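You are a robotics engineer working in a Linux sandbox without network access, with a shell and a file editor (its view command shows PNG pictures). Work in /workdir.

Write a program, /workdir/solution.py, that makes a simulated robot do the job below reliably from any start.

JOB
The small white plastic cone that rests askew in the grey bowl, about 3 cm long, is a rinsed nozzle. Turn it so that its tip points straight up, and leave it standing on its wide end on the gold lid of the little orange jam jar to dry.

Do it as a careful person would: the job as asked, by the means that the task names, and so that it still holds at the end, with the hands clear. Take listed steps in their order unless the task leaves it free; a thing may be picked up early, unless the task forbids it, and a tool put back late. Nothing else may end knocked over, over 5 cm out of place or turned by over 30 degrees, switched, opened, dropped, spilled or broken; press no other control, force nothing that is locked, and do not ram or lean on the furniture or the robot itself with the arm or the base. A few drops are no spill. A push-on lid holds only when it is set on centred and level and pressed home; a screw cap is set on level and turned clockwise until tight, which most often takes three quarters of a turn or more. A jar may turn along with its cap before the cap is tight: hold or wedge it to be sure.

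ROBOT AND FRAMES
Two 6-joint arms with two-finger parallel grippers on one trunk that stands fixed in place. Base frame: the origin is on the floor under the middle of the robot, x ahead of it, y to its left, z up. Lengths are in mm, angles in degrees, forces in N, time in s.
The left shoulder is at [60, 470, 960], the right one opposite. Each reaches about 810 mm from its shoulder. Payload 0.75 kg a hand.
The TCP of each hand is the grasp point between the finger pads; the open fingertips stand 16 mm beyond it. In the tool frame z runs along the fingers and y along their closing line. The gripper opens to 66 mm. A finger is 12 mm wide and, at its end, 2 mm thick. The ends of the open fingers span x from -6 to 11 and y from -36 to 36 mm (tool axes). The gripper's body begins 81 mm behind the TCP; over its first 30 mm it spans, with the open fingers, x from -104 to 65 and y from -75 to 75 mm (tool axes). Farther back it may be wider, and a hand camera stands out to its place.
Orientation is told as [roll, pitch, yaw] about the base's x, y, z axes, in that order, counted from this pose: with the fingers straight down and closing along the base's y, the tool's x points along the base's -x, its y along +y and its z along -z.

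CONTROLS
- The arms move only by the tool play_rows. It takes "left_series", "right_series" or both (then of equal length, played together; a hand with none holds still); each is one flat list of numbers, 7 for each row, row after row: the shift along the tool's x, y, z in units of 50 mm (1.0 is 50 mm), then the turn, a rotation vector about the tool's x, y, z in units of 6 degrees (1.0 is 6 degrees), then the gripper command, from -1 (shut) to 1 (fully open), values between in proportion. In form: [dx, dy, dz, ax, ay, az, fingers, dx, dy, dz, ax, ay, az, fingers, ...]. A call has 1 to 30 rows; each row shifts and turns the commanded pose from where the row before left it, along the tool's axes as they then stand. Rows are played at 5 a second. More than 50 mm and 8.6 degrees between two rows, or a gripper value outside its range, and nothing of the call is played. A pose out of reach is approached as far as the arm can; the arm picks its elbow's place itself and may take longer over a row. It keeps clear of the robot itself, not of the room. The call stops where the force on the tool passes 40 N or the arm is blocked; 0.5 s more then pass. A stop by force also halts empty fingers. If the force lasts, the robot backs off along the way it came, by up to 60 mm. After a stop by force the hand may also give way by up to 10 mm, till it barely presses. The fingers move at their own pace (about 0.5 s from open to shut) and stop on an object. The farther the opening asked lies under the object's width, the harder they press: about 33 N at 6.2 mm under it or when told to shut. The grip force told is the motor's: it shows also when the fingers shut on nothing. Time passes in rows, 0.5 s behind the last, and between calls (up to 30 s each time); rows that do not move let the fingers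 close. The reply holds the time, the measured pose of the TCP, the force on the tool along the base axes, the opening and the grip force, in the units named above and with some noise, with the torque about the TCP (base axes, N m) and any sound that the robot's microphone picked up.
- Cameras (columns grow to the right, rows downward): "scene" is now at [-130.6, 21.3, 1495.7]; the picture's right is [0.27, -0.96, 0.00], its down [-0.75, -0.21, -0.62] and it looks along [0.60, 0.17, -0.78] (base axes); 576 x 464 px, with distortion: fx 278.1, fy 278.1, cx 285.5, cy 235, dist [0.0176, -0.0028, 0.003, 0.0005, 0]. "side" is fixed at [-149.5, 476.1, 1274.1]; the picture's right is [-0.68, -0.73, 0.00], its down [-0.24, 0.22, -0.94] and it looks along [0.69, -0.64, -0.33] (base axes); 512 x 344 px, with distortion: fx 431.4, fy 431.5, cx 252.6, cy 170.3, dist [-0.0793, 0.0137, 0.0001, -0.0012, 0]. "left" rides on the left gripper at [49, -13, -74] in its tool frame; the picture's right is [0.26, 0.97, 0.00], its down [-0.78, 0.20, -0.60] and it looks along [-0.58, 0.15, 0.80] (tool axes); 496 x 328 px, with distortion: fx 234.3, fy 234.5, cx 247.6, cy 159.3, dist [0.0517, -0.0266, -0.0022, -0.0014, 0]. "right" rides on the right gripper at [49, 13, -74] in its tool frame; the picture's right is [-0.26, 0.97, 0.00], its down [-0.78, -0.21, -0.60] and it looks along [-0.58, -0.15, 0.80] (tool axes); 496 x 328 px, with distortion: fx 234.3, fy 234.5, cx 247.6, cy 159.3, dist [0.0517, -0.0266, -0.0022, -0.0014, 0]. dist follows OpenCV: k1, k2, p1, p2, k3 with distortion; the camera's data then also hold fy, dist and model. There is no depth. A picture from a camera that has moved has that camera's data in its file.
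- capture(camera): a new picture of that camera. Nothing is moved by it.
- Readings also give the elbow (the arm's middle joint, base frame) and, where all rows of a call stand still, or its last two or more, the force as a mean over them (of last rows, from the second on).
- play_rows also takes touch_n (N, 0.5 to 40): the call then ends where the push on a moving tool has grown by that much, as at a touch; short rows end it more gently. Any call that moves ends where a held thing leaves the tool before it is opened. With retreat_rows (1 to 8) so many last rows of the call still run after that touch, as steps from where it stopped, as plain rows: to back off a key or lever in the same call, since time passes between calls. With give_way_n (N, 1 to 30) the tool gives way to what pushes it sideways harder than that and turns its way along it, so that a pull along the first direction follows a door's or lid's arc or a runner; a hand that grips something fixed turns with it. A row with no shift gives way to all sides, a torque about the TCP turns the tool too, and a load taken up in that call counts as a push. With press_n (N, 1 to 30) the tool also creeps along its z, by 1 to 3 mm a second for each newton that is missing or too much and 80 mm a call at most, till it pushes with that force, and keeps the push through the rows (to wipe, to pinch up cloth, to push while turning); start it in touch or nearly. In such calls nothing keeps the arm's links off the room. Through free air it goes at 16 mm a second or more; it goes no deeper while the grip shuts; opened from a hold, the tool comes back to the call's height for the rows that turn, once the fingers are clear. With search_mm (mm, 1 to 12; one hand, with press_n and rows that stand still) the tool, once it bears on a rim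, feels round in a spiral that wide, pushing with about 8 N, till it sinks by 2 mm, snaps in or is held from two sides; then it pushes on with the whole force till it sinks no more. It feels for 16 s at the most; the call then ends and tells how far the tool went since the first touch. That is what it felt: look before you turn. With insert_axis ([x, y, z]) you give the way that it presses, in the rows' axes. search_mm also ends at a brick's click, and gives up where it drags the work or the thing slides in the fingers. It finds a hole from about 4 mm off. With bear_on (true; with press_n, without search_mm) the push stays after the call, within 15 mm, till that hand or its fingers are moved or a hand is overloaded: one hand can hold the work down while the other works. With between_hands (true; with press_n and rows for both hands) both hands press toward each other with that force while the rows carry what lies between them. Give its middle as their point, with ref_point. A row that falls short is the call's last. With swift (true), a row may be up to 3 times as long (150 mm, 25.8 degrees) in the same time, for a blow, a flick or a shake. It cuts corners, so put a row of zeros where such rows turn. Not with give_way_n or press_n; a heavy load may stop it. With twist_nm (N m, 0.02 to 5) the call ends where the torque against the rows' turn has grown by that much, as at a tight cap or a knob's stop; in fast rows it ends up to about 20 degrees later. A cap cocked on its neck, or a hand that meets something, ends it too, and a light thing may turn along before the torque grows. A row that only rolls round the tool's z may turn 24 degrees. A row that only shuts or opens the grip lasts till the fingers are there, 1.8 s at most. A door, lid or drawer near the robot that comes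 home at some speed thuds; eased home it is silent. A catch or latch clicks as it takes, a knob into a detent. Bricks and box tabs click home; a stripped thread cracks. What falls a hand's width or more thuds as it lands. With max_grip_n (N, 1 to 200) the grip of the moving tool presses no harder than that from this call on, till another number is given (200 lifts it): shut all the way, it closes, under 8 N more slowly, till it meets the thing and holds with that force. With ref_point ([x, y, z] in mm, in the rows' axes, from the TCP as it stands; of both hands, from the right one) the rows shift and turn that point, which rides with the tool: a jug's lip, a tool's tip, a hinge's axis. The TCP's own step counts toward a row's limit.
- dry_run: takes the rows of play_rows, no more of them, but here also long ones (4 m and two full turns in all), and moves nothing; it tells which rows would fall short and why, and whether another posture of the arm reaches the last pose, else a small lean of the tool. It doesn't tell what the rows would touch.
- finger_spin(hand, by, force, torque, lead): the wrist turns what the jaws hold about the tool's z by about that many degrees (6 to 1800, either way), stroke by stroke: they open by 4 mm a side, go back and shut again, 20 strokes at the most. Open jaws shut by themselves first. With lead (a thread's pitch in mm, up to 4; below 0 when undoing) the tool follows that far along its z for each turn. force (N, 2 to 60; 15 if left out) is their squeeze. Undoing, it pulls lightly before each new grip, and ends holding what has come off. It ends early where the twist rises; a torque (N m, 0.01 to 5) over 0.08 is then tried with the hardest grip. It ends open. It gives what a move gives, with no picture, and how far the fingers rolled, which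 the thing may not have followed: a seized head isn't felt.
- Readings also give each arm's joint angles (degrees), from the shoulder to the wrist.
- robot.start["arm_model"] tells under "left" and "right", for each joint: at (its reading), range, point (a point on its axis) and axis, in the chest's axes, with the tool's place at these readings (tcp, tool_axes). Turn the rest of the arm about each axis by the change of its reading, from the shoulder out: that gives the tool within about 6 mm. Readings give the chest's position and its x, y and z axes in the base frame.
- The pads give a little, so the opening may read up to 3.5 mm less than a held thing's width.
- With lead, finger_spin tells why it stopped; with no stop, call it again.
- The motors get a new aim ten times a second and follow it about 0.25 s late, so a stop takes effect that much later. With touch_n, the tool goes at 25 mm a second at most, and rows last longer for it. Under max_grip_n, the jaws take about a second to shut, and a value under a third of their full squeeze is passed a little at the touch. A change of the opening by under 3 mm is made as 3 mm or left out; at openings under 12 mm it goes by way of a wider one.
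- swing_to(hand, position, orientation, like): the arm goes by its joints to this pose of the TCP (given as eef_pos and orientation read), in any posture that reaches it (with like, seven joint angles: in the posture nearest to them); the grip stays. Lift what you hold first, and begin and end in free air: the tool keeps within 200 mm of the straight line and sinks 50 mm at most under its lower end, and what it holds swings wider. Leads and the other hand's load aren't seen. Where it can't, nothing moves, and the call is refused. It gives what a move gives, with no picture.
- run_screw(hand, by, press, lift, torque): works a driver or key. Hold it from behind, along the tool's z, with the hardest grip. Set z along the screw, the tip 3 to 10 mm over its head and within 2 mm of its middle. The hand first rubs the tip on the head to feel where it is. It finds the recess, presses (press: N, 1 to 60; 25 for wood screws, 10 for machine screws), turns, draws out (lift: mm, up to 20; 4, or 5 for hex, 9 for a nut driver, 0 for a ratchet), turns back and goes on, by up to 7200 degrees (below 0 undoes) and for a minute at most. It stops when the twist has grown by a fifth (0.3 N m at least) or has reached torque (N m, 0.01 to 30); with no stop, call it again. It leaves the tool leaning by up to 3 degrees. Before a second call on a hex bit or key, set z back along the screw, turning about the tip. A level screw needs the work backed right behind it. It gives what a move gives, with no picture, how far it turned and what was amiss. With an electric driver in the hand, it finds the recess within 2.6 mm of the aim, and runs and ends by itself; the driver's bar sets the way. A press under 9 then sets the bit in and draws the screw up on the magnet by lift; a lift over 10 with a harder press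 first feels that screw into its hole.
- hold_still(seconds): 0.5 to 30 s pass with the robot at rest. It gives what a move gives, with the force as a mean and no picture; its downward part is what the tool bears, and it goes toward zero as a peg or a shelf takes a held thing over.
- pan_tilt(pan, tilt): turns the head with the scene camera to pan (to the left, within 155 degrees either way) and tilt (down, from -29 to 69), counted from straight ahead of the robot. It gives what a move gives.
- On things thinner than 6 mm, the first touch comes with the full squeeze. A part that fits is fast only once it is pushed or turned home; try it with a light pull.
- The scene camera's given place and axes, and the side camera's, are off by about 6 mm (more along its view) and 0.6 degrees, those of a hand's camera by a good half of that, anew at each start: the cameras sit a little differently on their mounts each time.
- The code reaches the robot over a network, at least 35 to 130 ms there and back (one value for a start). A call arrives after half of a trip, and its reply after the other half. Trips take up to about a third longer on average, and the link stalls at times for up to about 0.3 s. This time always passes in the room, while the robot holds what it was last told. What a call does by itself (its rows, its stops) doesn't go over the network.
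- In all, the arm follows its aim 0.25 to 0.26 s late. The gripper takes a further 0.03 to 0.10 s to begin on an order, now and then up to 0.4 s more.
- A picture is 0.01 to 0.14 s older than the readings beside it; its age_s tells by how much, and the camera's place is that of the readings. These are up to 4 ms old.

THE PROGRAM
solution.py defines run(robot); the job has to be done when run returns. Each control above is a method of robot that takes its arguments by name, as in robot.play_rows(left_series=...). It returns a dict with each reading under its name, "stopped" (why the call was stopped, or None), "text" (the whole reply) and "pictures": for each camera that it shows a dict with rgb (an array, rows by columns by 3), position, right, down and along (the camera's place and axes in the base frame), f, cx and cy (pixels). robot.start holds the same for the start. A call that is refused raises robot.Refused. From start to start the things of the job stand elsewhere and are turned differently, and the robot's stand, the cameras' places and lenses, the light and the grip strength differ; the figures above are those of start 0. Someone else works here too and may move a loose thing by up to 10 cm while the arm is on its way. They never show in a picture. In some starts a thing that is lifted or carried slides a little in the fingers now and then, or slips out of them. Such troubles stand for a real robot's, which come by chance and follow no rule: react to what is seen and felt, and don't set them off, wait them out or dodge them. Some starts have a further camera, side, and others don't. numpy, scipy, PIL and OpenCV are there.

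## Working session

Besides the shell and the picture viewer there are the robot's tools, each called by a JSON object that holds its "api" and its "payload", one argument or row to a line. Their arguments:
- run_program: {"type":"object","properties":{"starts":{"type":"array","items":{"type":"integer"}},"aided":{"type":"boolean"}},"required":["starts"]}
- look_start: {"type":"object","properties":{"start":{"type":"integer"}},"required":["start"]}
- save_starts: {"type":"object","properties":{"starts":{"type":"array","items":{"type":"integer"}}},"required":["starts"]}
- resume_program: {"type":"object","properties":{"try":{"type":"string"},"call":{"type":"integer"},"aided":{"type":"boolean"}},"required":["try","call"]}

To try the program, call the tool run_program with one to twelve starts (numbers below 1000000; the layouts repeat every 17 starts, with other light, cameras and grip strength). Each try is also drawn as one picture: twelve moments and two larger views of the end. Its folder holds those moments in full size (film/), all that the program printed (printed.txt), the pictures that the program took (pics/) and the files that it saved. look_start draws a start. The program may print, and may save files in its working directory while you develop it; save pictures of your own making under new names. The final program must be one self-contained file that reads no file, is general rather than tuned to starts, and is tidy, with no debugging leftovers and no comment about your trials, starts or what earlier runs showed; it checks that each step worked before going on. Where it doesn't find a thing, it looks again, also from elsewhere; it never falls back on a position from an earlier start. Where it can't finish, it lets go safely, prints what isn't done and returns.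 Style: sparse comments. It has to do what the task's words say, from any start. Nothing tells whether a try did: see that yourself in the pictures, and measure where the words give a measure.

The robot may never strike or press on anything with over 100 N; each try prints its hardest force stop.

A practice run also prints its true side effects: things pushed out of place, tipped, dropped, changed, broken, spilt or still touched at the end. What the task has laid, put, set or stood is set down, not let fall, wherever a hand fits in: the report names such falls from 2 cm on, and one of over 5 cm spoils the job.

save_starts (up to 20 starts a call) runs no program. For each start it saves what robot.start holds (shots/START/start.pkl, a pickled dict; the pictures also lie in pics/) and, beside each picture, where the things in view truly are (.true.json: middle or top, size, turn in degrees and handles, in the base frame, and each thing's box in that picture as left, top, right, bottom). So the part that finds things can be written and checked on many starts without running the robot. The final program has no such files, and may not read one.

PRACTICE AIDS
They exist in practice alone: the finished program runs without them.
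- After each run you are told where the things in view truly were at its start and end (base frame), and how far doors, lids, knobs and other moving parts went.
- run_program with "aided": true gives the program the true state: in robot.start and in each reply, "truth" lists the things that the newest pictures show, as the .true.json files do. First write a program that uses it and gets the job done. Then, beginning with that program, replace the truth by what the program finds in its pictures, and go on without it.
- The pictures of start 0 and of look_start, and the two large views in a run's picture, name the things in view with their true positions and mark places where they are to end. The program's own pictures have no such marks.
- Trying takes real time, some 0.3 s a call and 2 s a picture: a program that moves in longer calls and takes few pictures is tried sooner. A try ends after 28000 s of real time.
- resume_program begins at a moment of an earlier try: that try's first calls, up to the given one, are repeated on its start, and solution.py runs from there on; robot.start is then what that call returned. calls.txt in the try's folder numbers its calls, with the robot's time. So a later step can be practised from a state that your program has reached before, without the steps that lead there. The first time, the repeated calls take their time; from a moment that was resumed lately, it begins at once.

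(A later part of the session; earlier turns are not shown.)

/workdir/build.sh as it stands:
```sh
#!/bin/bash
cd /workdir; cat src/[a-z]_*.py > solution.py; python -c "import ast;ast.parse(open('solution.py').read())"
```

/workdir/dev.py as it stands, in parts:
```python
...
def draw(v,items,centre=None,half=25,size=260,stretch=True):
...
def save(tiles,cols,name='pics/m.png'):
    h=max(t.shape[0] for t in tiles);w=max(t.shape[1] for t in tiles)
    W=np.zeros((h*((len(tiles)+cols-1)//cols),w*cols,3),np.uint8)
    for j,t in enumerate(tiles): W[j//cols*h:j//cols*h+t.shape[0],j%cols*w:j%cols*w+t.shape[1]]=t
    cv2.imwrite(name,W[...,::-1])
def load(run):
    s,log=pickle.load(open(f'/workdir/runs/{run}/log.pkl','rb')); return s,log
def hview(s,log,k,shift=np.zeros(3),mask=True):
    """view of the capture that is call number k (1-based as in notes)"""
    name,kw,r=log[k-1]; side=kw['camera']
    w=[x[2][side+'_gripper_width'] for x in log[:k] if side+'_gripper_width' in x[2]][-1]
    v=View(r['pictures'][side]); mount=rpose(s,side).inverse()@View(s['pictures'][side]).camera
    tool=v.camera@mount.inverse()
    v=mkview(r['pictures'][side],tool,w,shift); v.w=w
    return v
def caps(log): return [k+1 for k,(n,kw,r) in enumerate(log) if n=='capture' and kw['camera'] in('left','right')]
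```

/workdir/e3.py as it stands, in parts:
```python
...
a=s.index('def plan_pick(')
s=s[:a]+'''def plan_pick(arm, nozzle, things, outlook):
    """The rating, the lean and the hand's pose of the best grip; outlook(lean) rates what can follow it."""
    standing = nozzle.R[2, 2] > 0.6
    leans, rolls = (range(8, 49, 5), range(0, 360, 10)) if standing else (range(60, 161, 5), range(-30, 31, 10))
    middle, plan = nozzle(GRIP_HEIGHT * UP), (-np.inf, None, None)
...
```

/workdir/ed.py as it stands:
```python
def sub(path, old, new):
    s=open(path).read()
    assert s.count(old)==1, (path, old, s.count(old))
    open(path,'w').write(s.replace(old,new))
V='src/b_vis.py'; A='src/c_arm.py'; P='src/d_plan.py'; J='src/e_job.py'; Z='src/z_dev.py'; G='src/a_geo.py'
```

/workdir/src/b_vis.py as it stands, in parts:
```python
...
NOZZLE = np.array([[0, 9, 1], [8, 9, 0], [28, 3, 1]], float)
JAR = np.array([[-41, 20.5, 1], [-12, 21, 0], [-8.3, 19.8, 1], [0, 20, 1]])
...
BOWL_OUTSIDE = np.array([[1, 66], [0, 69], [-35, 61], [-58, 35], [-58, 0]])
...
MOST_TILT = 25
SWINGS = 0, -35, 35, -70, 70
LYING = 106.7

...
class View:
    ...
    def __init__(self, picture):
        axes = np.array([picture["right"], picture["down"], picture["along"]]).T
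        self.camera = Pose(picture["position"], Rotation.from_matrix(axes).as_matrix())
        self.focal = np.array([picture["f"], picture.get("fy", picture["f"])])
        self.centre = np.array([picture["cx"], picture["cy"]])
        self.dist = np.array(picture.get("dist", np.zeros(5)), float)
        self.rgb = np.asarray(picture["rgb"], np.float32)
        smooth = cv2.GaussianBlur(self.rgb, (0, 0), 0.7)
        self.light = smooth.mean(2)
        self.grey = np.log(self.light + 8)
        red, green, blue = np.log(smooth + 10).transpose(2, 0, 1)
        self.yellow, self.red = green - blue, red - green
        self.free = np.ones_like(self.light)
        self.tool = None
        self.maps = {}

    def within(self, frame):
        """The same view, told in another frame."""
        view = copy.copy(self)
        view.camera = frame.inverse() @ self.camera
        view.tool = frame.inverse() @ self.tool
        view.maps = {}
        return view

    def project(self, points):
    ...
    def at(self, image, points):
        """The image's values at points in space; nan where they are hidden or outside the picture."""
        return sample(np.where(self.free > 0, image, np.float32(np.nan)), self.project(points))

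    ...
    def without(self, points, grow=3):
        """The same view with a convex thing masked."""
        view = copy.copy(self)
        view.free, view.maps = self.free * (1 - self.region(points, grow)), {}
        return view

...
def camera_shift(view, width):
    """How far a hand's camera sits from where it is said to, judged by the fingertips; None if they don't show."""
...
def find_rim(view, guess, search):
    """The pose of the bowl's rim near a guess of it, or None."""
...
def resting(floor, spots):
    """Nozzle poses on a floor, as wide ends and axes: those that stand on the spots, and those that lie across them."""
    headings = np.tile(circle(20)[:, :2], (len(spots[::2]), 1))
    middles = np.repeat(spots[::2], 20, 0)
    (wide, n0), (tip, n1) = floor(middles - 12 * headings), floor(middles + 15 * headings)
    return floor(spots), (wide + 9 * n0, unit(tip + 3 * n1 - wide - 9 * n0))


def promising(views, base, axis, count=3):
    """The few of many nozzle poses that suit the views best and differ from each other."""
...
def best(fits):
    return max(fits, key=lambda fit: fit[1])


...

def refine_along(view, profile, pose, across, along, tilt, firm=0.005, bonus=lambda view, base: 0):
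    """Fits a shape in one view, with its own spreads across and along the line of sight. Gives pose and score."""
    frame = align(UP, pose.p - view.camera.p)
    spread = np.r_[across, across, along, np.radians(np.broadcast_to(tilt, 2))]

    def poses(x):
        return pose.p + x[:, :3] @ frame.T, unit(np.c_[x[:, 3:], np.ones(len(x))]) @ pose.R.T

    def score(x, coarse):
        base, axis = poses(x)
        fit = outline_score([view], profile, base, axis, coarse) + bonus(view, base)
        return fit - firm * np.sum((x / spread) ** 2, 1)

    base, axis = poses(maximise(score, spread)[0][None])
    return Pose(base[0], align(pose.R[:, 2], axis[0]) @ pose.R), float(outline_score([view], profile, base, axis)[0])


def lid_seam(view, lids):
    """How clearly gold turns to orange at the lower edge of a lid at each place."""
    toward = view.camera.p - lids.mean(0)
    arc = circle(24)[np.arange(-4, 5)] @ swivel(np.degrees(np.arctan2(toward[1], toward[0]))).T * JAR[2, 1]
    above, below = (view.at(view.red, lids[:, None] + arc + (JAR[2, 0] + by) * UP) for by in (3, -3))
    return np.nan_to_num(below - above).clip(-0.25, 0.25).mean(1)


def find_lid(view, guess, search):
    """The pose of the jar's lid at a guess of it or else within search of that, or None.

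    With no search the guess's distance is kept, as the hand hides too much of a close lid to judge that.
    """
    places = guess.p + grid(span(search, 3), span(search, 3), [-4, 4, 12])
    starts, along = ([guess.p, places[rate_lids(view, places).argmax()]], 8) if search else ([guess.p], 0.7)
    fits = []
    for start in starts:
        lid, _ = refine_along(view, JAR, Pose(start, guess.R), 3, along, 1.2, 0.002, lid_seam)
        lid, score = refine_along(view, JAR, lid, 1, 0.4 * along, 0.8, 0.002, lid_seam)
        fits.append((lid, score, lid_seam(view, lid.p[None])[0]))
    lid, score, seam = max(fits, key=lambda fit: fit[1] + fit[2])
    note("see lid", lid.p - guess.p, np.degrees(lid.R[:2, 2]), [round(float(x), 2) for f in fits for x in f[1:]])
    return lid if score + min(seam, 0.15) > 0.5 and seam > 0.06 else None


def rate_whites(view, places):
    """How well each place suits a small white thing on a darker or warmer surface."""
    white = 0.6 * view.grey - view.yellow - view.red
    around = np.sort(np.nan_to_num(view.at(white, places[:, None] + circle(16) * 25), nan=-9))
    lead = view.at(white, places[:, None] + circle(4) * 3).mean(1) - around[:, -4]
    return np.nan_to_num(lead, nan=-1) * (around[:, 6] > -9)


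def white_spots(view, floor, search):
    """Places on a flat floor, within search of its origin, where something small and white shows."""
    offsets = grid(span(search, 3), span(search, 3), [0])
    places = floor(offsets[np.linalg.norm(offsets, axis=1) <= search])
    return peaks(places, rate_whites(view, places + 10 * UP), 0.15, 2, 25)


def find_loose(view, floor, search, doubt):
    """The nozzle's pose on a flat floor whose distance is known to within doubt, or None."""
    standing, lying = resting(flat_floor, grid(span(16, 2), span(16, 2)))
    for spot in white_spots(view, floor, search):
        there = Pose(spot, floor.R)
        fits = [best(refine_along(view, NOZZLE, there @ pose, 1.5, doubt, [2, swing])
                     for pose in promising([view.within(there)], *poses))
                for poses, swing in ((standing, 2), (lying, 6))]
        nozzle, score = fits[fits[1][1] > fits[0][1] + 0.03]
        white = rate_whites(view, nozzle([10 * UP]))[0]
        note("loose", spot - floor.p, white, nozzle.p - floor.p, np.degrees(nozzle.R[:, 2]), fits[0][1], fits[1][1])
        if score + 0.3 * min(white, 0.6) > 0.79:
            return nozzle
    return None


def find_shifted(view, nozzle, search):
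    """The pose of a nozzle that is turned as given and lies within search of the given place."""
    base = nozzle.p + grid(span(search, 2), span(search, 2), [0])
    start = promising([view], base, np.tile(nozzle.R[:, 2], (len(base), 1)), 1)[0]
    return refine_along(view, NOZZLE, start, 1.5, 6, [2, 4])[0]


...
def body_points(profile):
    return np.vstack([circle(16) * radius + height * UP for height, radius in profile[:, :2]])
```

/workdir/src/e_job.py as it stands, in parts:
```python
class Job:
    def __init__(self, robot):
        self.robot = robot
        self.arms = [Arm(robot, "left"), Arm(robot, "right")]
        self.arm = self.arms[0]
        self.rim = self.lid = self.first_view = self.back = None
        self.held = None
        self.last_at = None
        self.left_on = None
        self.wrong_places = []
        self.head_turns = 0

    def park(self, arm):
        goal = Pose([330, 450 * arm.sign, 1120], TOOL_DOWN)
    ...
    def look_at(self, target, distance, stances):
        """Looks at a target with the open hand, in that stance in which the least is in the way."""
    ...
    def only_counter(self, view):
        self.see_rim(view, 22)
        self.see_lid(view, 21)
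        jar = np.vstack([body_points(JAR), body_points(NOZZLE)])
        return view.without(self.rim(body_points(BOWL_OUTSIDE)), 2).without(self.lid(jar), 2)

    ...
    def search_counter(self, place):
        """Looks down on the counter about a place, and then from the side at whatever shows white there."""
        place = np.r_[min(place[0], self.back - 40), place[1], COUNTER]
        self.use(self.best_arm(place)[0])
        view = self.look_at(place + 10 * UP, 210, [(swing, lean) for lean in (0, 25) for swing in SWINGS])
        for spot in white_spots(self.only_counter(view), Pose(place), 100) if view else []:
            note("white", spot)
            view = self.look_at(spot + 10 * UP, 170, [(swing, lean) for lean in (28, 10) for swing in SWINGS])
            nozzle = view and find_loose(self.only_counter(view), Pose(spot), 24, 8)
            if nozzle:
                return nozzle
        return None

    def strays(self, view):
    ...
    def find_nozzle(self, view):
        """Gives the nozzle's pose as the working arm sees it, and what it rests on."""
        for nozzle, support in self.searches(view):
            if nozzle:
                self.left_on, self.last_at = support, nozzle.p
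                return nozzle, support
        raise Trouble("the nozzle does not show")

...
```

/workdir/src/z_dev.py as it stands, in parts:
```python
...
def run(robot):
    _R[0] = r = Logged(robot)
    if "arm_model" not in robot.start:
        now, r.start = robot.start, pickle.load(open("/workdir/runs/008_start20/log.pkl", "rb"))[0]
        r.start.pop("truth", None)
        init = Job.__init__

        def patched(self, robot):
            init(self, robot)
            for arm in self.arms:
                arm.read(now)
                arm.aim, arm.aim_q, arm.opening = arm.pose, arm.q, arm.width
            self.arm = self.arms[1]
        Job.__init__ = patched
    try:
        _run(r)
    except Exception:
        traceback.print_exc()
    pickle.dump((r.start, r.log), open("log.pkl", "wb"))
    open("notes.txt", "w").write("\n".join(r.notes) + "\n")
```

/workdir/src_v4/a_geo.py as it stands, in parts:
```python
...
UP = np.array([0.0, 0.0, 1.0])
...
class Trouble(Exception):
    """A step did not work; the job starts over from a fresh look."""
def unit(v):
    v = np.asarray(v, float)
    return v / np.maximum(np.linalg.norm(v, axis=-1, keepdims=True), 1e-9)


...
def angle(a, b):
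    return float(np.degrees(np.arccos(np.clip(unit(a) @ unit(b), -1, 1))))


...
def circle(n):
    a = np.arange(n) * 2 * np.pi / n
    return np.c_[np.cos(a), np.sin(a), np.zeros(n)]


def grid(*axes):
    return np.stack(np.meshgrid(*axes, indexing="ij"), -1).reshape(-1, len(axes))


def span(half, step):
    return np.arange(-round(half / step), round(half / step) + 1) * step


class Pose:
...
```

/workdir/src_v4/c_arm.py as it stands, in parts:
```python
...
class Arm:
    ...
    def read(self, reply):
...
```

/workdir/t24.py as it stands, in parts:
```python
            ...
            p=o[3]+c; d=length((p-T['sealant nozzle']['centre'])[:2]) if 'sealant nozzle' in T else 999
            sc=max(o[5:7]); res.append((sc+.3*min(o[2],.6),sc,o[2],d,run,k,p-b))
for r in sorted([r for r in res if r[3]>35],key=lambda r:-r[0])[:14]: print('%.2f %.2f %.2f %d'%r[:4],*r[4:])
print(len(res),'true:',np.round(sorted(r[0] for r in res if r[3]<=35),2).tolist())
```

{"api": "resume_program", "payload": {
  "try": "008_start20",
  "call": 346,
  "aided": true
}}

```text
start 20: the program ran to its end; ended at 467 s after 0 calls; force stops 0; side effects: nozzle spare was dropped, not set down; picture: runs/014_start20/film.png
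truly, at the start (base frame, mm): sealant nozzle middle [466.0, -114.0, 873.0], turned 179.0 degrees; apricot jam jar middle [501.0, -196.0, 872.0], turned 157.0 degrees; front ring key middle [466.0, -418.0, 856.0], slid to -0.0 (shut 0.0, open 2.0); back ring key middle [466.0, -363.0, 856.0], slid to -0.0 (shut 0.0, open 2.0); hob minus key middle [466.0, -473.0, 856.0], slid to -0.0 (shut 0.0, open 2.0); hob power key middle [466.0, -308.0, 856.0], slid to -0.0 (shut 0.0, open 2.0); bowl middle [460.0, -89.0, 880.0], turned 180.0 degrees; hob plus key middle [466.0, -528.0, 856.0], slid to -0.0 (shut 0.0, open 2.0); cutlery drawer middle [538.0, -377.0, 712.0], slid to 0.0 (shut 0.0, open 350.0)
truly, at the end (base frame, mm): sealant nozzle middle [505.0, -146.0, 864.0], turned -101.0 degrees; apricot jam jar middle [501.0, -196.0, 872.0], turned 157.0 degrees; hob power key middle [466.0, -308.0, 856.0], slid to -0.0 (shut 0.0, open 2.0); bowl middle [460.0, -89.0, 880.0], turned 180.0 degrees; front ring key middle [466.0, -418.0, 856.0], slid to -0.0 (shut 0.0, open 2.0); hob minus key middle [466.0, -473.0, 856.0], slid to -0.0 (shut 0.0, open 2.0); cutlery drawer middle [538.0, -377.0, 712.0], slid to 0.0 (shut 0.0, open 350.0); hob plus key middle [466.0, -528.0, 856.0], slid to -0.0 (shut 0.0, open 2.0); dish rack middle [803.0, -12.0, 988.0], turned -90.0 degrees; drip tray middle [803.0, -12.0, 869.0], turned -90.0 degrees
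truly, parts that move: front ring key slides from 0 (shut) to 2 (open) mm: -0 at the start, -0 to -0 on the way, -0 at the end; back ring key slides from 0 (shut) to 2 (open) mm: -0 at the start, -0 to -0 on the way, -0 at the end; hob minus key slides from 0 (shut) to 2 (open) mm: -0 at the start, -0 to -0 on the way, -0 at the end; hob power key slides from 0 (shut) to 2 (open) mm: -0 at the start, -0 to -0 on the way, -0 at the end; hob plus key slides from 0 (shut) to 2 (open) mm: -0 at the start, -0 to -0 on the way, -0 at the end; cutlery drawer slides from 0 (shut) to 350 (open) mm: 0 at the start, 0 to 0 on the way, 0 at the end; right sink cupboard door turns from 0 (shut) to 100 (open) degrees: 0 at the start, 0 to 0 on the way, 0 at the end
Traceback (most recent call last):
  File "solution.py", line 1332, in run
    _run(r)
    ~~~~^^^
  File "solution.py", line 1244, in run
    job = Job(robot)
  File "solution.py", line 819, in __init__
    self.arms = [Arm(robot, "left"), Arm(robot, "right")]
                 ~~~^^^^^^^^^^^^^^^
  File "solution.py", line 551, in __init__
    self.mount = self.pose.inverse() @ View(robot.start["pictures"][side]).camera
                                            ~~~~~~~~~~~~~~~~~~~~~~~^^^^^^
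KeyError: 'left'
```

```bash
cd /workdir && python - <<'EOF'
from ed import *
sub(Z,'if "arm_model" not in robot.start:','if "left" not in robot.start["pictures"]:')
EOF
./build.sh
```

```text
(no output)
```

{"api": "resume_program", "payload": {
  "try": "008_start20",
  "call": 346,
  "aided": false
}}

```text
start 20: the program ran to its end; ended at 1635 s after 683 calls; force stops 0; side effects: nozzle spare was dropped, not set down; picture: runs/015_start20/film.png
truly, at the start (base frame, mm): sealant nozzle middle [466.0, -114.0, 873.0], turned 179.0 degrees; apricot jam jar middle [501.0, -196.0, 872.0], turned 157.0 degrees; front ring key middle [466.0, -418.0, 856.0], slid to -0.0 (shut 0.0, open 2.0); back ring key middle [466.0, -363.0, 856.0], slid to -0.0 (shut 0.0, open 2.0); hob minus key middle [466.0, -473.0, 856.0], slid to -0.0 (shut 0.0, open 2.0); hob power key middle [466.0, -308.0, 856.0], slid to -0.0 (shut 0.0, open 2.0); bowl middle [460.0, -89.0, 880.0], turned 180.0 degrees; hob plus key middle [466.0, -528.0, 856.0], slid to -0.0 (shut 0.0, open 2.0); cutlery drawer middle [538.0, -377.0, 712.0], slid to 0.0 (shut 0.0, open 350.0)
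truly, at the end (base frame, mm): sealant nozzle middle [505.0, -146.0, 864.0], turned -101.0 degrees; apricot jam jar middle [501.0, -196.0, 872.0], turned 157.0 degrees; front ring key middle [466.0, -418.0, 856.0], slid to -0.0 (shut 0.0, open 2.0); hob minus key middle [466.0, -473.0, 856.0], slid to -0.0 (shut 0.0, open 2.0); back ring key middle [466.0, -363.0, 856.0], slid to -0.0 (shut 0.0, open 2.0); hob plus key middle [466.0, -528.0, 856.0], slid to -0.0 (shut 0.0, open 2.0); hob power key middle [466.0, -308.0, 856.0], slid to -0.0 (shut 0.0, open 2.0)
truly, parts that move: front ring key slides from 0 (shut) to 2 (open) mm: -0 at the start, -0 to -0 on the way, -0 at the end; back ring key slides from 0 (shut) to 2 (open) mm: -0 at the start, -0 to -0 on the way, -0 at the end; hob minus key slides from 0 (shut) to 2 (open) mm: -0 at the start, -0 to -0 on the way, -0 at the end; hob power key slides from 0 (shut) to 2 (open) mm: -0 at the start, -0 to -0 on the way, -0 at the end; hob plus key slides from 0 (shut) to 2 (open) mm: -0 at the start, -0 to -0 on the way, -0 at the end; cutlery drawer slides from 0 (shut) to 350 (open) mm: 0 at the start, 0 to 0 on the way, 0 at the end
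Setback: the nozzle does not show.
Setback: the nozzle does not show.
Setback: the nozzle does not show.
Setback: the nozzle does not show.
Setback: the nozzle does not show.
Setback: the nozzle does not show.
Setback: the nozzle does not show.
Setback: the nozzle does not show.
Setback: the nozzle does not show.
Not done: the nozzle does not stand on the lid.
```

```bash
cd /workdir && sed -n 1,42p runs/015_start20/notes.txt | grep -v "scene" | cut -c1-140; python - <<'EOF'
exec(open('dev.py').read())
s,log=load('015_start20')
ks=caps(log)[:14]; print(ks)
tiles=[]
for k in ks[3:12]:
    p=log[k-1][2]['pictures'][log[k-1][1]['camera']]['rgb']
    t=cv2.resize(np.asarray(p),(400,264),interpolation=cv2.INTER_AREA).copy(); cv2.putText(t,str(k),(5,20),0,0.7,(255,0,255),2); tiles.append(t)
save(tiles,3)
EOF
```

```text
[7] rim [-13.78 -10.86   0.17] [-2.11 -0.6 ]
[10] rim [ 1.15 -5.31 -0.75] [-2.19 -0.6 ]
[13] rim [-0.97  2.09  0.63] [-2.3  -0.61]
[13] in bowl [ 21.24  38.42 -26.25] [-23.96 -38.99 -34.47] 0.24 [0.19 0.34 0.2 ]
[15] rim [ 5.28  1.11 -3.25] [-2.24 -0.73]
[15] see lid [ -7.37 -12.91   4.37] [-2.19  2.29] [0.57, 0.19, 0.59, 0.19]
[19] see lid [ 0.33  3.84 -7.21] [-0.92  1.85] [0.56, 0.15, 0.56, 0.15]
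[23] see lid [-3.09  1.11 -2.59] [-0.06  0.12] [0.61, 0.15, 0.61, 0.15]
[23] loose [-9.   15.   -0.04] -0.37 [-28.67   4.05   6.4 ] [ 31.27  46.01 -13.74] 0.40 0.48
[27] rim [-2.97  3.65 -0.92] [-2.24 -0.16]
[27] see lid [17.61  3.36 14.31] [0.01 0.16] [0.15, 0.0, 0.17, 0.0]
[27] white [ 628.   -181.09  850.  ]
[31] rim None None
[31] see lid [-0.01 -0.02 -0.02] [-0.07  0.12] [0.15, 0.0, 0.15, 0.0]
[31] loose [12.  9.  0.] -0.06 [22.18 10.37 11.24] [-33.37 -44.43 -13.97] 0.34 0.48
[31] white [ 646.   -127.09  850.  ]
[35] rim None None
[35] see lid [-0.01 -0.02 -0.01] [-0.07  0.12] [0.15, 0.0, 0.15, 0.0]
[39] rim [-0.44 -2.17  3.07] [-1.25  0.03]
[39] see lid [ 0.02 -0.02 -0.  ] [-0.07  0.12] [0.15, 0.0, 0.15, 0.0]
[43] rim None None
[43] see lid [ 0.02 -0.01 -0.  ] [-0.07  0.12] [0.15, 0.0, 0.15, 0.0]
[43] white [310.4    9.15 850.  ]
[47] rim None None
[47] see lid [ 0.03 -0.    0.  ] [-0.07  0.12] [0.15, 0.0, 0.15, 0.0]
[47] loose [-12.  15.   0.] -0.22 [-19.79  -1.01   1.78] [-3.82  0.45 57.17] 0.51 0.52
[47] loose [-12. -12.   0.] -0.27 [-24.03 -10.46  10.55] [-3.9   2.47 57.11] 0.51 0.50
[51] rim [17.13  2.99 -7.52] [-1.11 -2.73]
[51] see lid [-20.   -21.97  -7.76] [-0.92  0.33] [0.18, 0.0, 0.18, 0.0]
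[51] white [ 270.4  -148.09  850.  ]
[55] rim [12.61 19.97 -3.46] [-1.06 -1.3 ]
[55] see lid [-24.61 -22.63  -4.59] [0.3  0.31] [0.15, 0.0, 0.17, 0.0]
[55] loose [ 9. 21.  0.] -0.08 [-4.38 13.41  7.9 ] [ 22.26  50.88 -14.11] 0.37 0.47
[55] white [315.4   -4.09 850.  ]
[59] rim None None
[59] see lid [ 0.03 -0.    0.  ] [-0.07  0.12] [0.15, 0.0, 0.15, 0.0]
[59] loose [-15.   9.   0.] -0.17 [-22.78   5.78   8.6 ] [ 14.13  53.64 -14.34] 0.47 0.52
[59] loose [-15. -18.   0.] -0.25 [-29.6  -13.04  11.63] [ 12.49  54.89 -10.65] 0.44 0.49
[63] rim [-25.16 -25.17   5.81] [-2.24 -0.48]
[63] see lid [ 8.71 -5.58  2.06] [-3.32  0.25] [0.55, 0.13, 0.55, 0.13]
[7, 10, 13, 15, 19, 23, 27, 31, 35, 39, 43, 47, 51, 55]
```

View /workdir/pics/m.png

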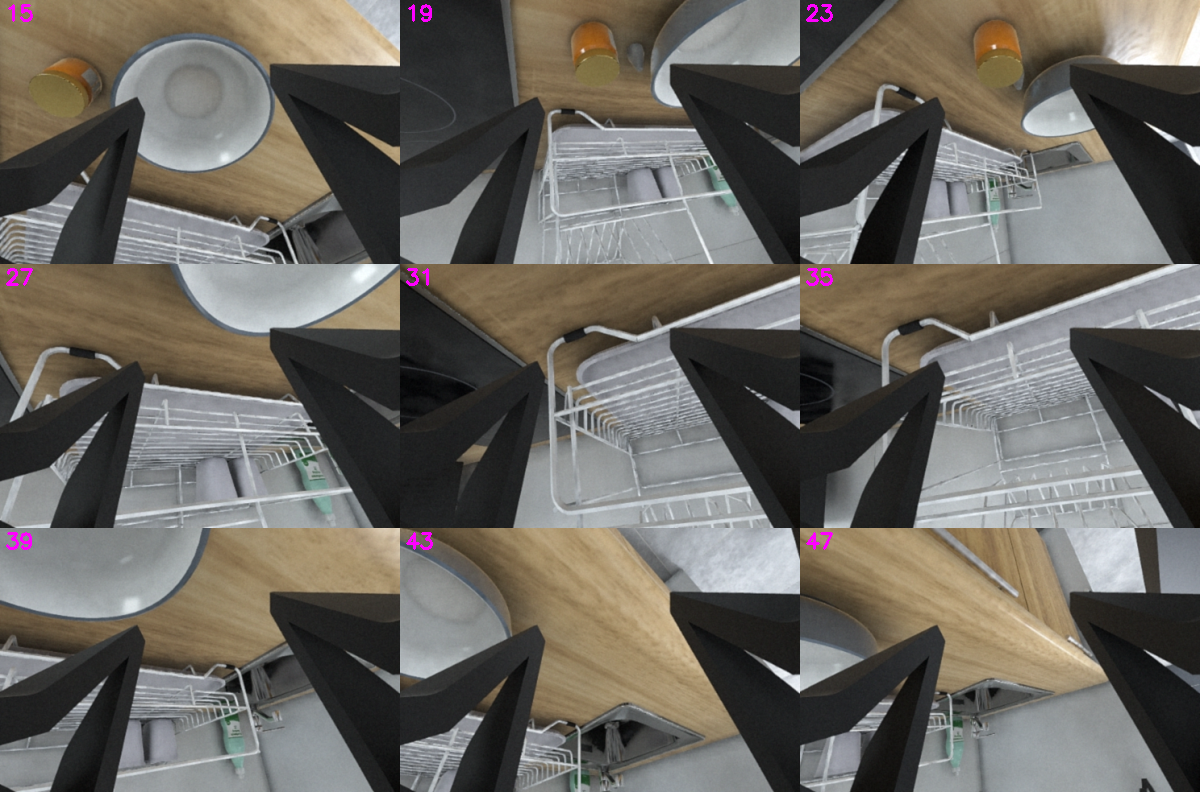

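```bash
cd /workdir && sed -n 43,52p runs/015_start20/notes.txt | cut -c1-120; cat > t26.py <<'EOF'
exec(open('dev.py').read())
s,log=load('015_start20'); c=np.array([505,-146,850.]); tiles=[]
def note(*a):
    if a[0]=='loose': print('    ',*[np.round(x,2) for x in a[1:]])
for k in caps(log)[3:20]:
    v=hview(s,log,k); sh=camera_shift(v,v.w)
    v=hview(s,log,k,sh if sh is not None else np.zeros(3)); u=v.project(c)
    if not(0<u[0]<496 and 0<u[1]<328): continue
    rim=find_rim(v,Pose([460,-89,908]),22) or Pose([460,-89,908]); lid=find_lid(v,Pose([501,-196,893]),21) or Pose([501,-196,893])
    m=v.without(rim(body_points(BOWL_OUTSIDE)),2).without(lid(np.vstack([body_points(JAR),body_points(NOZZLE)])),2)
    pl=c+10*UP+grid(span(24,3),span(24,3),[0])
    print(k,u.round(),'unmasked %.2f masked %.2f'%(rate_whites(v,pl).max(),rate_whites(m,pl).max()))
    find_loose(m,Pose(c),24,8)
    m.rgb=m.rgb*(0.5+0.5*m.free[...,None]); tiles.append(draw(m,[],c+10*UP,50,240))
save(tiles,5)
EOF
python t26.py
```

```text
[63] white [ 361.4  -149.33  850.  ]
[67] rim [-0.76  4.73  1.27] [-1.68 -0.09]
[67] see lid [-6.28  2.33 -1.68] [-3.61  0.61] [0.18, 0.0, 0.16, 0.0]
[71] rim [-7.64  2.25 -4.44] [-2.41  0.97]
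[71] see lid [-10.12   6.26  -3.48] [ 0.96 -0.16] [0.64, 0.14, 0.64, 0.14]
[71] white [ 621.4  -230.33  850.  ]
[75] rim None None
[75] see lid [-0.01  0.01 -0.03] [ 0.96 -0.16] [0.15, 0.0, 0.15, 0.0]
[75] loose [ 3. 12.  0.] -0.19 [20.5   8.81 14.52] [-16.6   53.78 -10.71] 0.49 0.52
[75] white [ 489.4  -278.33  850.  ]
15 [169. 127.] unmasked 0.15 masked -0.00
19 [290.  70.] unmasked 0.26 masked 0.08
23 [262.  96.] unmasked 0.31 masked -0.00
51 [106. 199.] unmasked -0.00 masked -0.00
55 [125. 177.] unmasked -0.00 masked -0.00
63 [259. 210.] unmasked 0.09 masked -0.00
67 [179. 155.] unmasked 0.05 masked -0.00
71 [271. 140.] unmasked 0.28 masked 0.02
79 [369.  93.] unmasked -0.00 masked -0.00
```

View /workdir/pics/m.png

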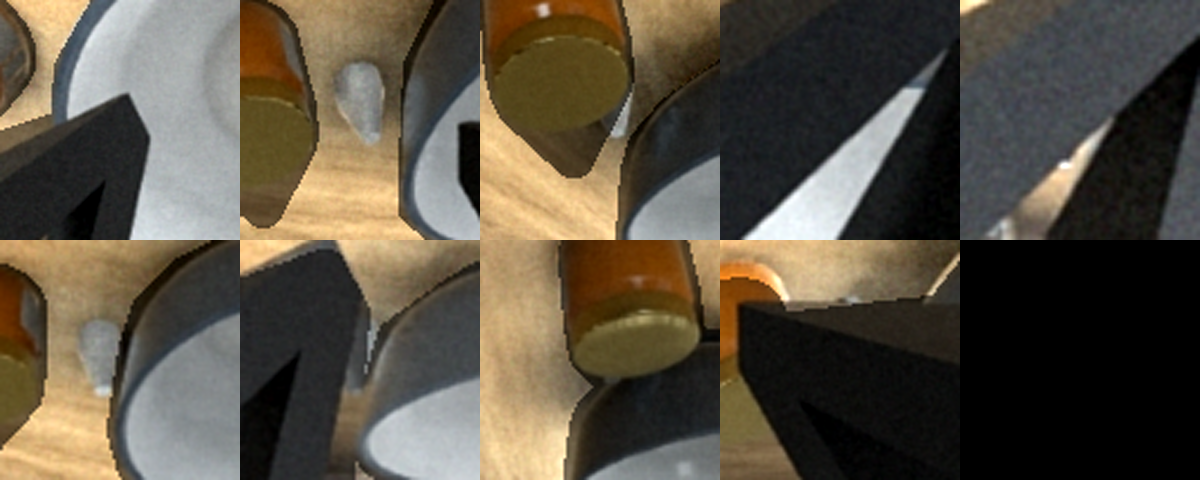

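```bash
cd /workdir && python - <<'EOF'
from ed import *
sub(V,'''    around = np.sort(np.nan_to_num(view.at(white, places[:, None] + circle(16) * 25), nan=-9))
    lead = view.at(white, places[:, None] + circle(4) * 3).mean(1) - around[:, -4]
    return np.nan_to_num(lead, nan=-1) * (around[:, 6] > -9)''','''    around = np.sort(np.nan_to_num(view.at(white, places[:, None] + circle(24) * 25), nan=-9))
    shown = np.sum(around > -9, 1)
    lead = view.at(white, places[:, None] + circle(4) * 3).mean(1) - around[np.arange(len(places)), -1 - shown // 5]
    return np.nan_to_num(lead, nan=-1) * (shown > 6)''')
sub(V,'rate_whites(view, places + 10 * UP), 0.15, 2, 25)','rate_whites(view, places + 10 * UP), 0.22, 2, 25)')
EOF
python t26.py; timeout 500 python t24.py 010_start34 010_start36 010_start39 010_start42 011_start34 011_start42 013_start42 013_start43 013_start45 015_start20 2>&1 | cut -c1-220 | sed -n '1,6p;$p'
```

```text
15 [169. 127.] unmasked 0.10 masked -0.00
19 [290.  70.] unmasked 0.26 masked 0.36
     [-6. -3.  0.] 0.36 [-6.4 -2.7 -1.5] [-1.2 -0.2 57.3] 0.54 0.48
23 [262.  96.] unmasked 0.27 masked -0.00
51 [106. 199.] unmasked -0.00 masked -0.00
55 [125. 177.] unmasked -0.00 masked -0.00
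63 [259. 210.] unmasked 0.06 masked 0.34
     [ 3. -9.  0.] 0.32 [ 7.2 -6.7 -5.3] [-1.4  1.7 57.2] 0.52 0.44
67 [179. 155.] unmasked 0.05 masked -0.00
71 [271. 140.] unmasked 0.26 masked 0.03
79 [369.  93.] unmasked -0.00 masked -0.00
Traceback (most recent call last):
  File "/workdir/t24.py", line 8, in <module>
    T0={t['name']:t for t in s['truth']}
                             ~^^^^^^^^^
KeyError: 'truth'
KeyError: 'truth'
```

```bash
cd /workdir && cp -r src src_v5 && python - <<'EOF'
from ed import *
sub(V,'''        self.free = np.ones_like(self.light)
        self.tool''','''        self.white = 0.6 * self.grey - self.yellow - self.red
        self.free = np.ones_like(self.light)
        self.tool''')
sub(V,'''    white = 0.6 * view.grey - view.yellow - view.red
''','')
sub(V,'view.at(white, places[:, None] + circle(24) * 25)','view.at(view.white, places[:, None] + circle(24) * 25)')
sub(V,'''    lead = view.at(white, places[:, None] + circle(4) * 3).mean(1) - around[np.arange(len(places)), -1 - shown // 5]
    return np.nan_to_num(lead, nan=-1) * (shown > 6)''','''    middle = view.at(view.white, places[:, None] + circle(4) * 3).mean(1)
    return np.nan_to_num(middle - around[np.arange(len(places)), -1 - shown // 5], nan=-1) * (shown > 6)''')
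sub(V,'bonus=lambda view, base: 0','bonus=lambda *_: 0')
sub(V,'+ bonus(view, base)','+ bonus(view, base, axis)')
sub(V,'''def lid_seam(view, lids):
    """How clearly gold turns to orange at the lower edge of a lid at each place."""''','''def lid_seam(view, lids, axes):
    """How clearly gold turns to orange at the lower edge of a lid, for each pose."""''')
sub(V,'lids[:, None] + arc + (JAR[2, 0] + by) * UP)','(lids + (JAR[2, 0] + by) * axes)[:, None] + arc)')
sub(V,'lid_seam(view, lid.p[None])[0]','lid_seam(view, lid.p[None], lid.R[None, :, 2])[0]')
s=open(V).read()
a=s.index('def find_loose('); b=s.index('def find_shifted(')
s=s[:a]+'''def white_flanks(view, base, axis):
    """How much whiter the picture is inside the nozzle's flanks than outside, for each pose."""
    heights = np.linspace(3, 23, 6)[:, None]
    radii = np.interp(heights, *NOZZLE.T[:2])
    middles, across = base[:, None] + heights * axis[:, None], unit(np.cross(axis, base - view.camera.p))[:, None]
    inner, outer = (np.hstack([view.at(view.white, middles + side * (radii + by) * across) for side in (-1, 1)])
                    for by in (-2.5, 3))
    return np.nan_to_num(inner - outer).clip(-0.3, 0.3).mean(1)


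def find_loose(view, floor, search, doubt):
    """The nozzle's pose on a flat floor whose distance is known to within doubt, or None."""
    standing, lying = resting(flat_floor, grid(span(16, 2), span(16, 2)))
    for spot in white_spots(view, floor, search):
        there = Pose(spot, floor.R)
        nozzle, score = best(refine_along(view, NOZZLE, there @ pose, 1.5, doubt, [2, swing], bonus=white_flanks)
                             for poses, swing in ((standing, 2), (lying, 6))
                             for pose in promising([view.within(there)], *poses))
        flanks = white_flanks(view, nozzle.p[None], nozzle.R[None, :, 2])[0]
        note("loose", spot - floor.p, flanks, nozzle.p - floor.p, np.degrees(nozzle.R[:, 2]), score, score)
        if score + 2 * flanks > 0.9:
            return nozzle
    return None


'''+s[b:]
open(V,'w').write(s)
s=open('t24.py').read()
s=s.replace('sc+.3*min(o[2],.6)','sc+2*o[2]').replace("np.round(sorted(r[0] for r in res if r[3]<=35),2).tolist()","[('%.2f/%.2f'%r[1:3]) for r in sorted((r for r in res if r[3]<=35),key=lambda r:r[0])][:16]")
open('t24.py','w').write(s)
EOF
python t26.py | grep -A1 "^19\|^63"; timeout 560 python t24.py 010_start34 010_start36 010_start39 010_start42 011_start34 011_start42 013_start42 013_start43 013_start45 008_start20 2>&1 | cut -c1-260 | sed -n '1,8p;$p'
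```

```text
19 [290.  70.] unmasked 0.26 masked 0.36
     [-6. -3.  0.] 0.29 [-6.1 -2.3 -2. ] [-1.1 -0.1 57.3] 0.54 0.54
--
63 [259. 210.] unmasked 0.06 masked 0.34
     [ 3. -9.  0.] 0.13 [ 7.8 -6.4 -5.7] [-1.6  1.7 57.2] 0.52 0.52
1.22 0.62 0.30 91 013_start43 112 [ 117.7 -187.4  -49.5]
1.21 0.61 0.30 79 013_start42 94 [  88.9 -180.6  -58.1]
1.19 0.59 0.30 81 010_start39 68 [ -52.1 -121.7  -53.5]
1.08 0.53 0.28 56 010_start39 129 [-59.2 -96.7 -55.8]
1.06 0.57 0.25 129 010_start42 129 [148.7  68.5 -51.5]
1.03 0.47 0.28 54 010_start39 66 [-63.8 -95.7 -50.6]
0.94 0.56 0.19 303 008_start20 363 [183.4 213.3 -56.6]
0.94 0.57 0.18 117 010_start42 122 [185.8  51.  -46.2]
66 true: ['0.46/0.01', '0.47/0.15', '0.62/0.15', '0.65/0.29', '0.68/0.30', '0.70/0.30', '0.72/0.30', '0.75/0.30', '0.78/0.30', '0.78/0.30', '0.78/0.30', '0.79/0.30', '0.79/0.30', '0.80/0.30', '0.80/0.30', '0.80/0.30']
```

```bash
cd /workdir && python - <<'EOF'
from ed import *
sub(V,'if score + 2 * flanks > 0.9:','if flanks > 0.05 and score > (0.5 if flanks > 0.27 else 0.63):')
sub(J,'''        for spot in white_spots(self.only_counter(view), Pose(place), 100) if view else []:
            note("white", spot)
            view = self.look_at(spot + 10 * UP, 170, [(swing, lean) for lean in (28, 10) for swing in SWINGS])
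            nozzle = view and find_loose(self.only_counter(view), Pose(spot), 24, 8)
            if nozzle:
                return nozzle
        return None
''','''        spots = white_spots(self.only_counter(view), Pose(place), 100) if view else []
        for spot in (spot for spot in spots if spot[0] < self.back):
            note("white", spot)
            view = self.look_at(spot + 10 * UP, 170, [(swing, lean) for lean in (28, 10) for swing in self.swings])
            nozzle = view and find_loose(self.only_counter(view), Pose(spot), 24, 8)
            if nozzle:
                return nozzle
        return None
''')
sub(J,'for lean in (0, 25) for swing in SWINGS]','for lean in (0, 25) for swing in self.swings]')
sub(J,'''        self.head_turns = 0
''','''        self.head_turns = 0
        self.swings = [0, -35, 35, -70, 70]
''')
sub(J,'''        raise Trouble("the nozzle does not show")''','''        self.swings.append(self.swings.pop(0))
        raise Trouble("the nozzle does not show")''')
sub(V,'SWINGS = 0, -35, 35, -70, 70\n','')
EOF
cat > t27.py <<'EOF'
exec(open('dev.py').read())
import os
out=[]
def note(*a):
    if a[0]=='loose': out.append(a)
for d in sorted(glob.glob('runs/01[123]_*')):
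    run=os.path.basename(d)
    if 'stands' not in open(d+'/printed.txt').read(): continue
    s,log=load(run); k=caps(log)[-1]; v=hview(s,log,k)
    if v.w<60:
        k=[k for k in caps(log) if hview(s,log,k).w>60][-1]; v=hview(s,log,k)
    v=hview(s,log,k,camera_shift(v,v.w)); g=v.camera.p+v.tool.R@unit([-.47,.157*(1 if log[k-1][1]['camera']=='left' else -1),1])*170-10*UP
    lid=find_lid(v,Pose(g),30); out.clear(); r=lid and find_loose(v,lid,18,1.5)
    print(run[4:],r and round(angle(r.R[:,2],UP)),['%.2f/%.2f'%(o[5],o[2]) for o in out],end=' | ')
EOF
python t27.py; echo; python t23.py 011_start34 011_start36 011_start42 013_start43 013_start44 013_start45 013_start46 013_start47 | grep ctr | awk '{print $1,$2,$5,$7,"->",$11,$12,$13}' | sed "s/[\[(',]//g; s/_start/\//" | paste -sd'|' | cut -c1-2500
```

```text
start36 1 ['0.70/0.30'] | start38 5 ['0.72/0.30'] | start40 1 ['0.73/0.30'] | start41 0 ['0.75/0.30'] | start102 4 ['0.70/0.30'] | start103 2 ['0.74/0.30'] | start104 1 ['0.71/0.30'] | start105 2 ['0.75/0.30'] | start106 3 ['0.79/0.30'] | start107 3 ['0.80/0.30'] | start108 1 ['0.76/0.30'] | start109 1 ['0.77/0.30'] | start110 3 ['0.74/0.30'] | start111 0 ['0.70/0.30'] | start112 0 ['0.76/0.30'] | start113 2 ['0.77/0.30'] | start42 3 ['0.77/0.30'] | start43 0 ['0.74/0.30'] | start44 1 ['0.75/0.30'] | start46 1 ['0.74/0.30'] | start47 3 ['0.77/0.30'] | 
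011/34 36 107 44 -> 104 0.30 0.87|011/34 40 107 43 -> 104 0.30 0.88|011/34 46 107 44 -> 104 0.30 0.87|011/34 50 107 45 -> 104 0.30 0.88|011/34 56 107 45 -> 104 0.30 0.87|011/34 60 107 43 -> 104 0.30 0.87|011/34 66 107 44 -> 105 0.30 0.88|011/34 70 107 43 -> 104 0.30 0.88|011/34 76 107 44 -> 104 0.30 0.87|011/34 80 107 44 -> 104 0.30 0.87|011/34 86 107 44 -> 104 0.30 0.87|011/34 90 107 44 -> 104 0.30 0.87|011/34 96 107 44 -> 105 0.30 0.87|011/34 100 107 44 -> 104 0.30 0.88|011/34 106 107 44 -> 105 0.30 0.87|011/34 110 107 44 -> 105 0.30 0.88|011/36 51 107 37 -> 103 0.30 0.79|011/36 53 107 45 -> 105 0.30 0.82|011/36 59 107 6 -> 99 0.30 0.84|011/42 36 107 45 -> 106 0.30 0.83|011/42 38 107 49 -> 106 0.30 0.83|011/42 44 107 52 -> 106 0.30 0.79|011/42 48 107 46 -> 107 0.30 0.85|011/42 54 107 47 -> 106 0.30 0.82|011/42 56 107 48 -> 107 0.30 0.85|011/42 62 107 46 -> 107 0.30 0.83|011/42 64 107 47 -> 107 0.30 0.84|011/42 70 107 47 -> 107 0.30 0.82|011/42 72 107 47 -> 106 0.30 0.85|011/42 78 107 46 -> 107 0.30 0.83|011/42 80 107 47 -> 107 0.30 0.84|011/42 86 107 47 -> 107 0.30 0.84|011/42 88 107 47 -> 106 0.30 0.85|011/42 94 107 47 -> 107 0.30 0.82|011/42 96 107 47 -> 106 0.30 0.84|013/43 35 107 30 -> 105 0.30 0.75|013/43 37 107 46 -> 103 0.30 0.72|013/43 44 107 55 -> None -0.01 0.45|013/43 46 107 57 -> None 0.18 0.49|013/43 62 107 31 -> 104 0.30 0.82|013/43 66 107 45 -> 105 0.30 0.73|013/43 73 107 20 -> 101 0.28 0.86|013/43 75 107 20 -> 102 0.22 0.75|013/44 37 107 24 -> 104 0.30 0.82|013/44 41 107 45 -> 103 0.30 0.77|013/44 48 107 14 -> 103 0.25 0.87|013/45 37 0 41 -> 1 0.30 0.78|013/45 41 0 44 -> 1 0.30 0.80|013/45 47 0 40 -> 2 0.30 0.79|013/45 51 0 45 -> 2 0.30 0.79|013/45 57 0 41 -> 1 0.30 0.79|013/45 61 0 44 -> 1 0.30 0.79|013/45 67 0 40 -> 2 0.30 0.80|013/45 71 0 44 -> 1 0.30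 0.80|013/45 77 0 41 -> 2 0.30 0.79|013/45 81 0 44 -> 1 0.30 0.78|013/45 87 0 40 -> 1 0.30 0.79|013/45 91 0 44 -> 0 0.30 0.80|013/45 97 0 40 -> 2 0.30 0.77|013/45 101 0 45 -> 1 0.30 0.79|013/45 107 0 41 -> 2 0.30 0.79|013/45 111 0 44 -> 0 0.30 0.80|013/46 35 107 25 -> 104 0.30 0.82|013/46 39 107 44 -> 105 0.30 0.81|013/46 44 107 7 -> 100 0.30 0.85|013/47 39 107 25 -> 101 0.30 0.85|013/47 42 107 46 -> 107 0.30 0.85|013/47 48 107 9 -> 105 0.30 0.86|013/47 50 107 9 -> 105 0.30 0.85
```

```bash
cd /workdir && python - <<'EOF'
from ed import *
sub(V,'if flanks > 0.05 and score > (0.5 if flanks > 0.27 else 0.63):','if score + 3 * flanks > 1.35:')
sub(Z,'''            self.arm = self.arms[1]
''','''            self.arm = self.arms[1]
            self.last_at = self.arm.pose.p
''')
EOF
./build.sh
```

```text
(no output)
```

{"api": "resume_program", "payload": {
  "try": "008_start20",
  "call": 346,
  "aided": false
}}

```text
start 20: the program ran to its end; ended at 921 s after 250 calls; force stops 2, the hardest at 40 N; side effects: nozzle spare was dropped, not set down; picture: runs/016_start20/film.png
truly, at the start (base frame, mm): sealant nozzle middle [466.0, -114.0, 873.0], turned 179.0 degrees; apricot jam jar middle [501.0, -196.0, 872.0], turned 157.0 degrees; front ring key middle [466.0, -418.0, 856.0], slid to -0.0 (shut 0.0, open 2.0); back ring key middle [466.0, -363.0, 856.0], slid to -0.0 (shut 0.0, open 2.0); hob minus key middle [466.0, -473.0, 856.0], slid to -0.0 (shut 0.0, open 2.0); hob power key middle [466.0, -308.0, 856.0], slid to -0.0 (shut 0.0, open 2.0); bowl middle [460.0, -89.0, 880.0], turned 180.0 degrees; hob plus key middle [466.0, -528.0, 856.0], slid to -0.0 (shut 0.0, open 2.0); cutlery drawer middle [538.0, -377.0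, 712.0], slid to 0.0 (shut 0.0, open 350.0)
truly, at the end (base frame, mm): sealant nozzle middle [505.0, -146.0, 864.0], turned -101.0 degrees; apricot jam jar middle [501.0, -196.0, 872.0], turned 157.0 degrees; hob minus key middle [466.0, -473.0, 856.0], slid to -0.0 (shut 0.0, open 2.0); front ring key middle [466.0, -418.0, 856.0], slid to -0.0 (shut 0.0, open 2.0); hob plus key middle [466.0, -528.0, 856.0], slid to -0.0 (shut 0.0, open 2.0); back ring key middle [466.0, -363.0, 856.0], slid to -0.0 (shut 0.0, open 2.0); hob power key middle [466.0, -308.0, 856.0], slid to -0.0 (shut 0.0, open 2.0)
truly, parts that move: front ring key slides from 0 (shut) to 2 (open) mm: -0 at the start, -0 to -0 on the way, -0 at the end; back ring key slides from 0 (shut) to 2 (open) mm: -0 at the start, -0 to -0 on the way, -0 at the end; hob minus key slides from 0 (shut) to 2 (open) mm: -0 at the start, -0 to -0 on the way, -0 at the end; hob power key slides from 0 (shut) to 2 (open) mm: -0 at the start, -0 to -0 on the way, -0 at the end; hob plus key slides from 0 (shut) to 2 (open) mm: -0 at the start, -0 to -0 on the way, -0 at the end; cutlery drawer slides from 0 (shut) to 350 (open) mm: 0 at the start, 0 to 0 on the way, 0 at the end
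Setback: the fingers find no way to the nozzle.
Setback: the fingers find no way to the nozzle.
Setback: the fingers find no way to the nozzle.
Setback: the fingers find no way to the nozzle.
Setback: the fingers find no way to the nozzle.
Setback: the fingers find no way to the nozzle.
Setback: the nozzle does not show.
Setback: the right arm was stopped: stopped in row 4 (right hand): the force on the tool passed its limit at 40 N (the readings are from after the stop); the commanded pose is now the measured one.
Setback: the right arm was stopped: stopped in row 4 (right hand): the force on the tool passed its limit at 40 N (the readings are from after the stop); the commanded pose is now the measured one.
Not done: the nozzle does not stand on the lid.
```

```bash
cd /workdir && grep "loose\|grip\|white\|STOP" runs/016_start20/notes.txt | cut -c1-130 | awk 'NR<=9 || /STOP/'; python - <<'EOF'
exec(open('dev.py').read())
s,log=load('016_start20')
for k,(n,kw,r) in enumerate(log,1):
    if r.get('stopped'):
        for j in (k-2,k-1,k):
            q=log[j-1][2]
            if 'right_eef_pos' in q: print(j,log[j-1][0],q['right_eef_pos'],q['right_orientation'],q['right_contact_force'],q['right_joint angles'],q['right_elbow'])
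        print()
EOF
```

```text
[18] white [ 505.5 -152.   850. ]
[22] loose [3. 9. 0.] 0.30 [-1.44  0.62  0.58] [-0.85 -0.25 57.29] 0.72 0.72
[22] grip right (-inf, None) None
[28] white [ 504.06 -148.38  850.  ]
[32] loose [6. 6. 0.] 0.30 [ 0.2  -2.36  0.3 ] [-0.63 -0.66 57.29] 0.71 0.71
[32] grip right (-inf, None) None
[38] white [ 504.26 -150.75  850.  ]
[40] loose [0. 3. 0.] 0.15 [ 2.18  3.91 -3.47] [-0.57  0.96 57.28] 0.57 0.57
[56] white [ 501.26 -153.75  850.  ]
[246] STOPPED time_s: 912.2
[248] STOPPED time_s: 914.9
245 play_rows [570.4, -173.4, 977.2] [-2.0, -26.5, -7.3] [-10.8, -8.4, -17.6] [36.7, 36.8, 0.0, 54.9, -20.7, 71.2, 48.2] [242.1, -334.1, 1165.0]
246 play_rows [563.2, -198.1, 969.5] [-4.7, -22.6, -6.7] [-20.5, -15.2, -5.5] [34.7, 35.4, 0.0, 57.8, -19.1, 73.5, 45.6] [242.9, -344.0, 1170.1]

246 play_rows [563.2, -198.1, 969.5] [-4.7, -22.6, -6.7] [-20.5, -15.2, -5.5] [34.7, 35.4, 0.0, 57.8, -19.1, 73.5, 45.6] [242.9, -344.0, 1170.1]
247 play_rows [562.6, -195.1, 981.8] [-4.8, -22.4, -5.5] [-6.8, -4.5, -17.1] [34.9, 35.5, 0.0, 55.3, -18.7, 75.7, 43.8] [243.0, -343.0, 1169.9]
248 play_rows [552.6, -214.6, 974.8] [-7.1, -19.0, -5.3] [-21.1, -13.9, -6.9] [33.6, 34.0, 0.0, 58.5, -17.8, 77.6, 42.4] [240.9, -350.0, 1175.1]
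```

```bash
cd /workdir && grep "held\|width" runs/008_start20/notes.txt | grep -v "^left\|^right\|STOP\|TROUBLE" | sed 's/\[ */[/g; s/  */ /g' | awk '/width/{printf "\nW ";next}{printf "%s:%s,%s,%s ",$1,$3,$5,$NF}' | tr -d '[]'; echo; for d in runs/00[5-9]_* runs/012_*; do grep " held \[" $d/notes.txt | sed 's/.*held \[ */ /; s/\]/ /' | awk -v d=$d 'NR==1{z=$3;m=0} {if($3-z>m)m=$3-z} END{if(m>1.5)printf "%s %.1f | ",d,m}'; done
```

```text
W 46:4.2,19.56,16.80 48:4.24,19.12,16.80 51:4.27,19.25,16.80 54:4.09,19.55,16.80 57:4.15,19.5,16.80 60:4.22,19.35,16.80 63:4.13,19.24,16.80 66:4.2,19.04,16.80 69:4.28,18.77,16.80 72:4.24,18.75,16.80 75:4.23,19.12,16.80 78:4.23,18.94,16.80 81:4.16,19.33,16.80 84:5.14,21.68,16.80 87:4.99,21.85,16.80 90:5.06,21.82,16.80 
W 128:7.31,18.09,16.80 131:7.91,18.67,16.80 134:8.01,18.66,16.80 137:8.23,18.46,16.80 140:8.37,18.69,16.80 143:8.23,18.91,16.80 146:8.34,18.8,16.80 149:8.37,18.62,16.80 152:8.48,18.57,16.80 155:8.23,18.67,16.80 158:8.55,18.35,16.80 161:8.4,18.48,16.80 164:8.58,18.25,16.80 167:8.62,18.24,16.80 170:8.77,18.11,16.80 173:8.88,18.03,16.80 
W 216:3.96,19.05,16.80 219:4.09,18.77,16.80 222:4.07,18.73,16.80 225:4.1,18.57,16.80 228:4.17,18.04,16.80 231:4.33,17.74,16.80 234:4.27,17.59,16.80 237:4.27,18.1,16.80 240:4.14,18.25,16.80 243:4.24,17.92,16.80 246:4.17,18.54,16.80 249:4.12,18.34,16.80 252:4.1,18.21,16.80 255:4.2,18.06,16.80 258:4.23,17.87,16.80 261:4.32,17.76,16.80 
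W 298:9.05,20.28,16.80 301:9.44,21.38,16.80 304:11.4,23.41,16.80 307:11.24,23.55,16.80 310:11.12,23.83,16.80 313:11.39,23.57,16.80 
runs/007_start9 4.2 | runs/008_start20 4.3 | runs/009_start26 5.4 | runs/009_start30 3.0 | 
```

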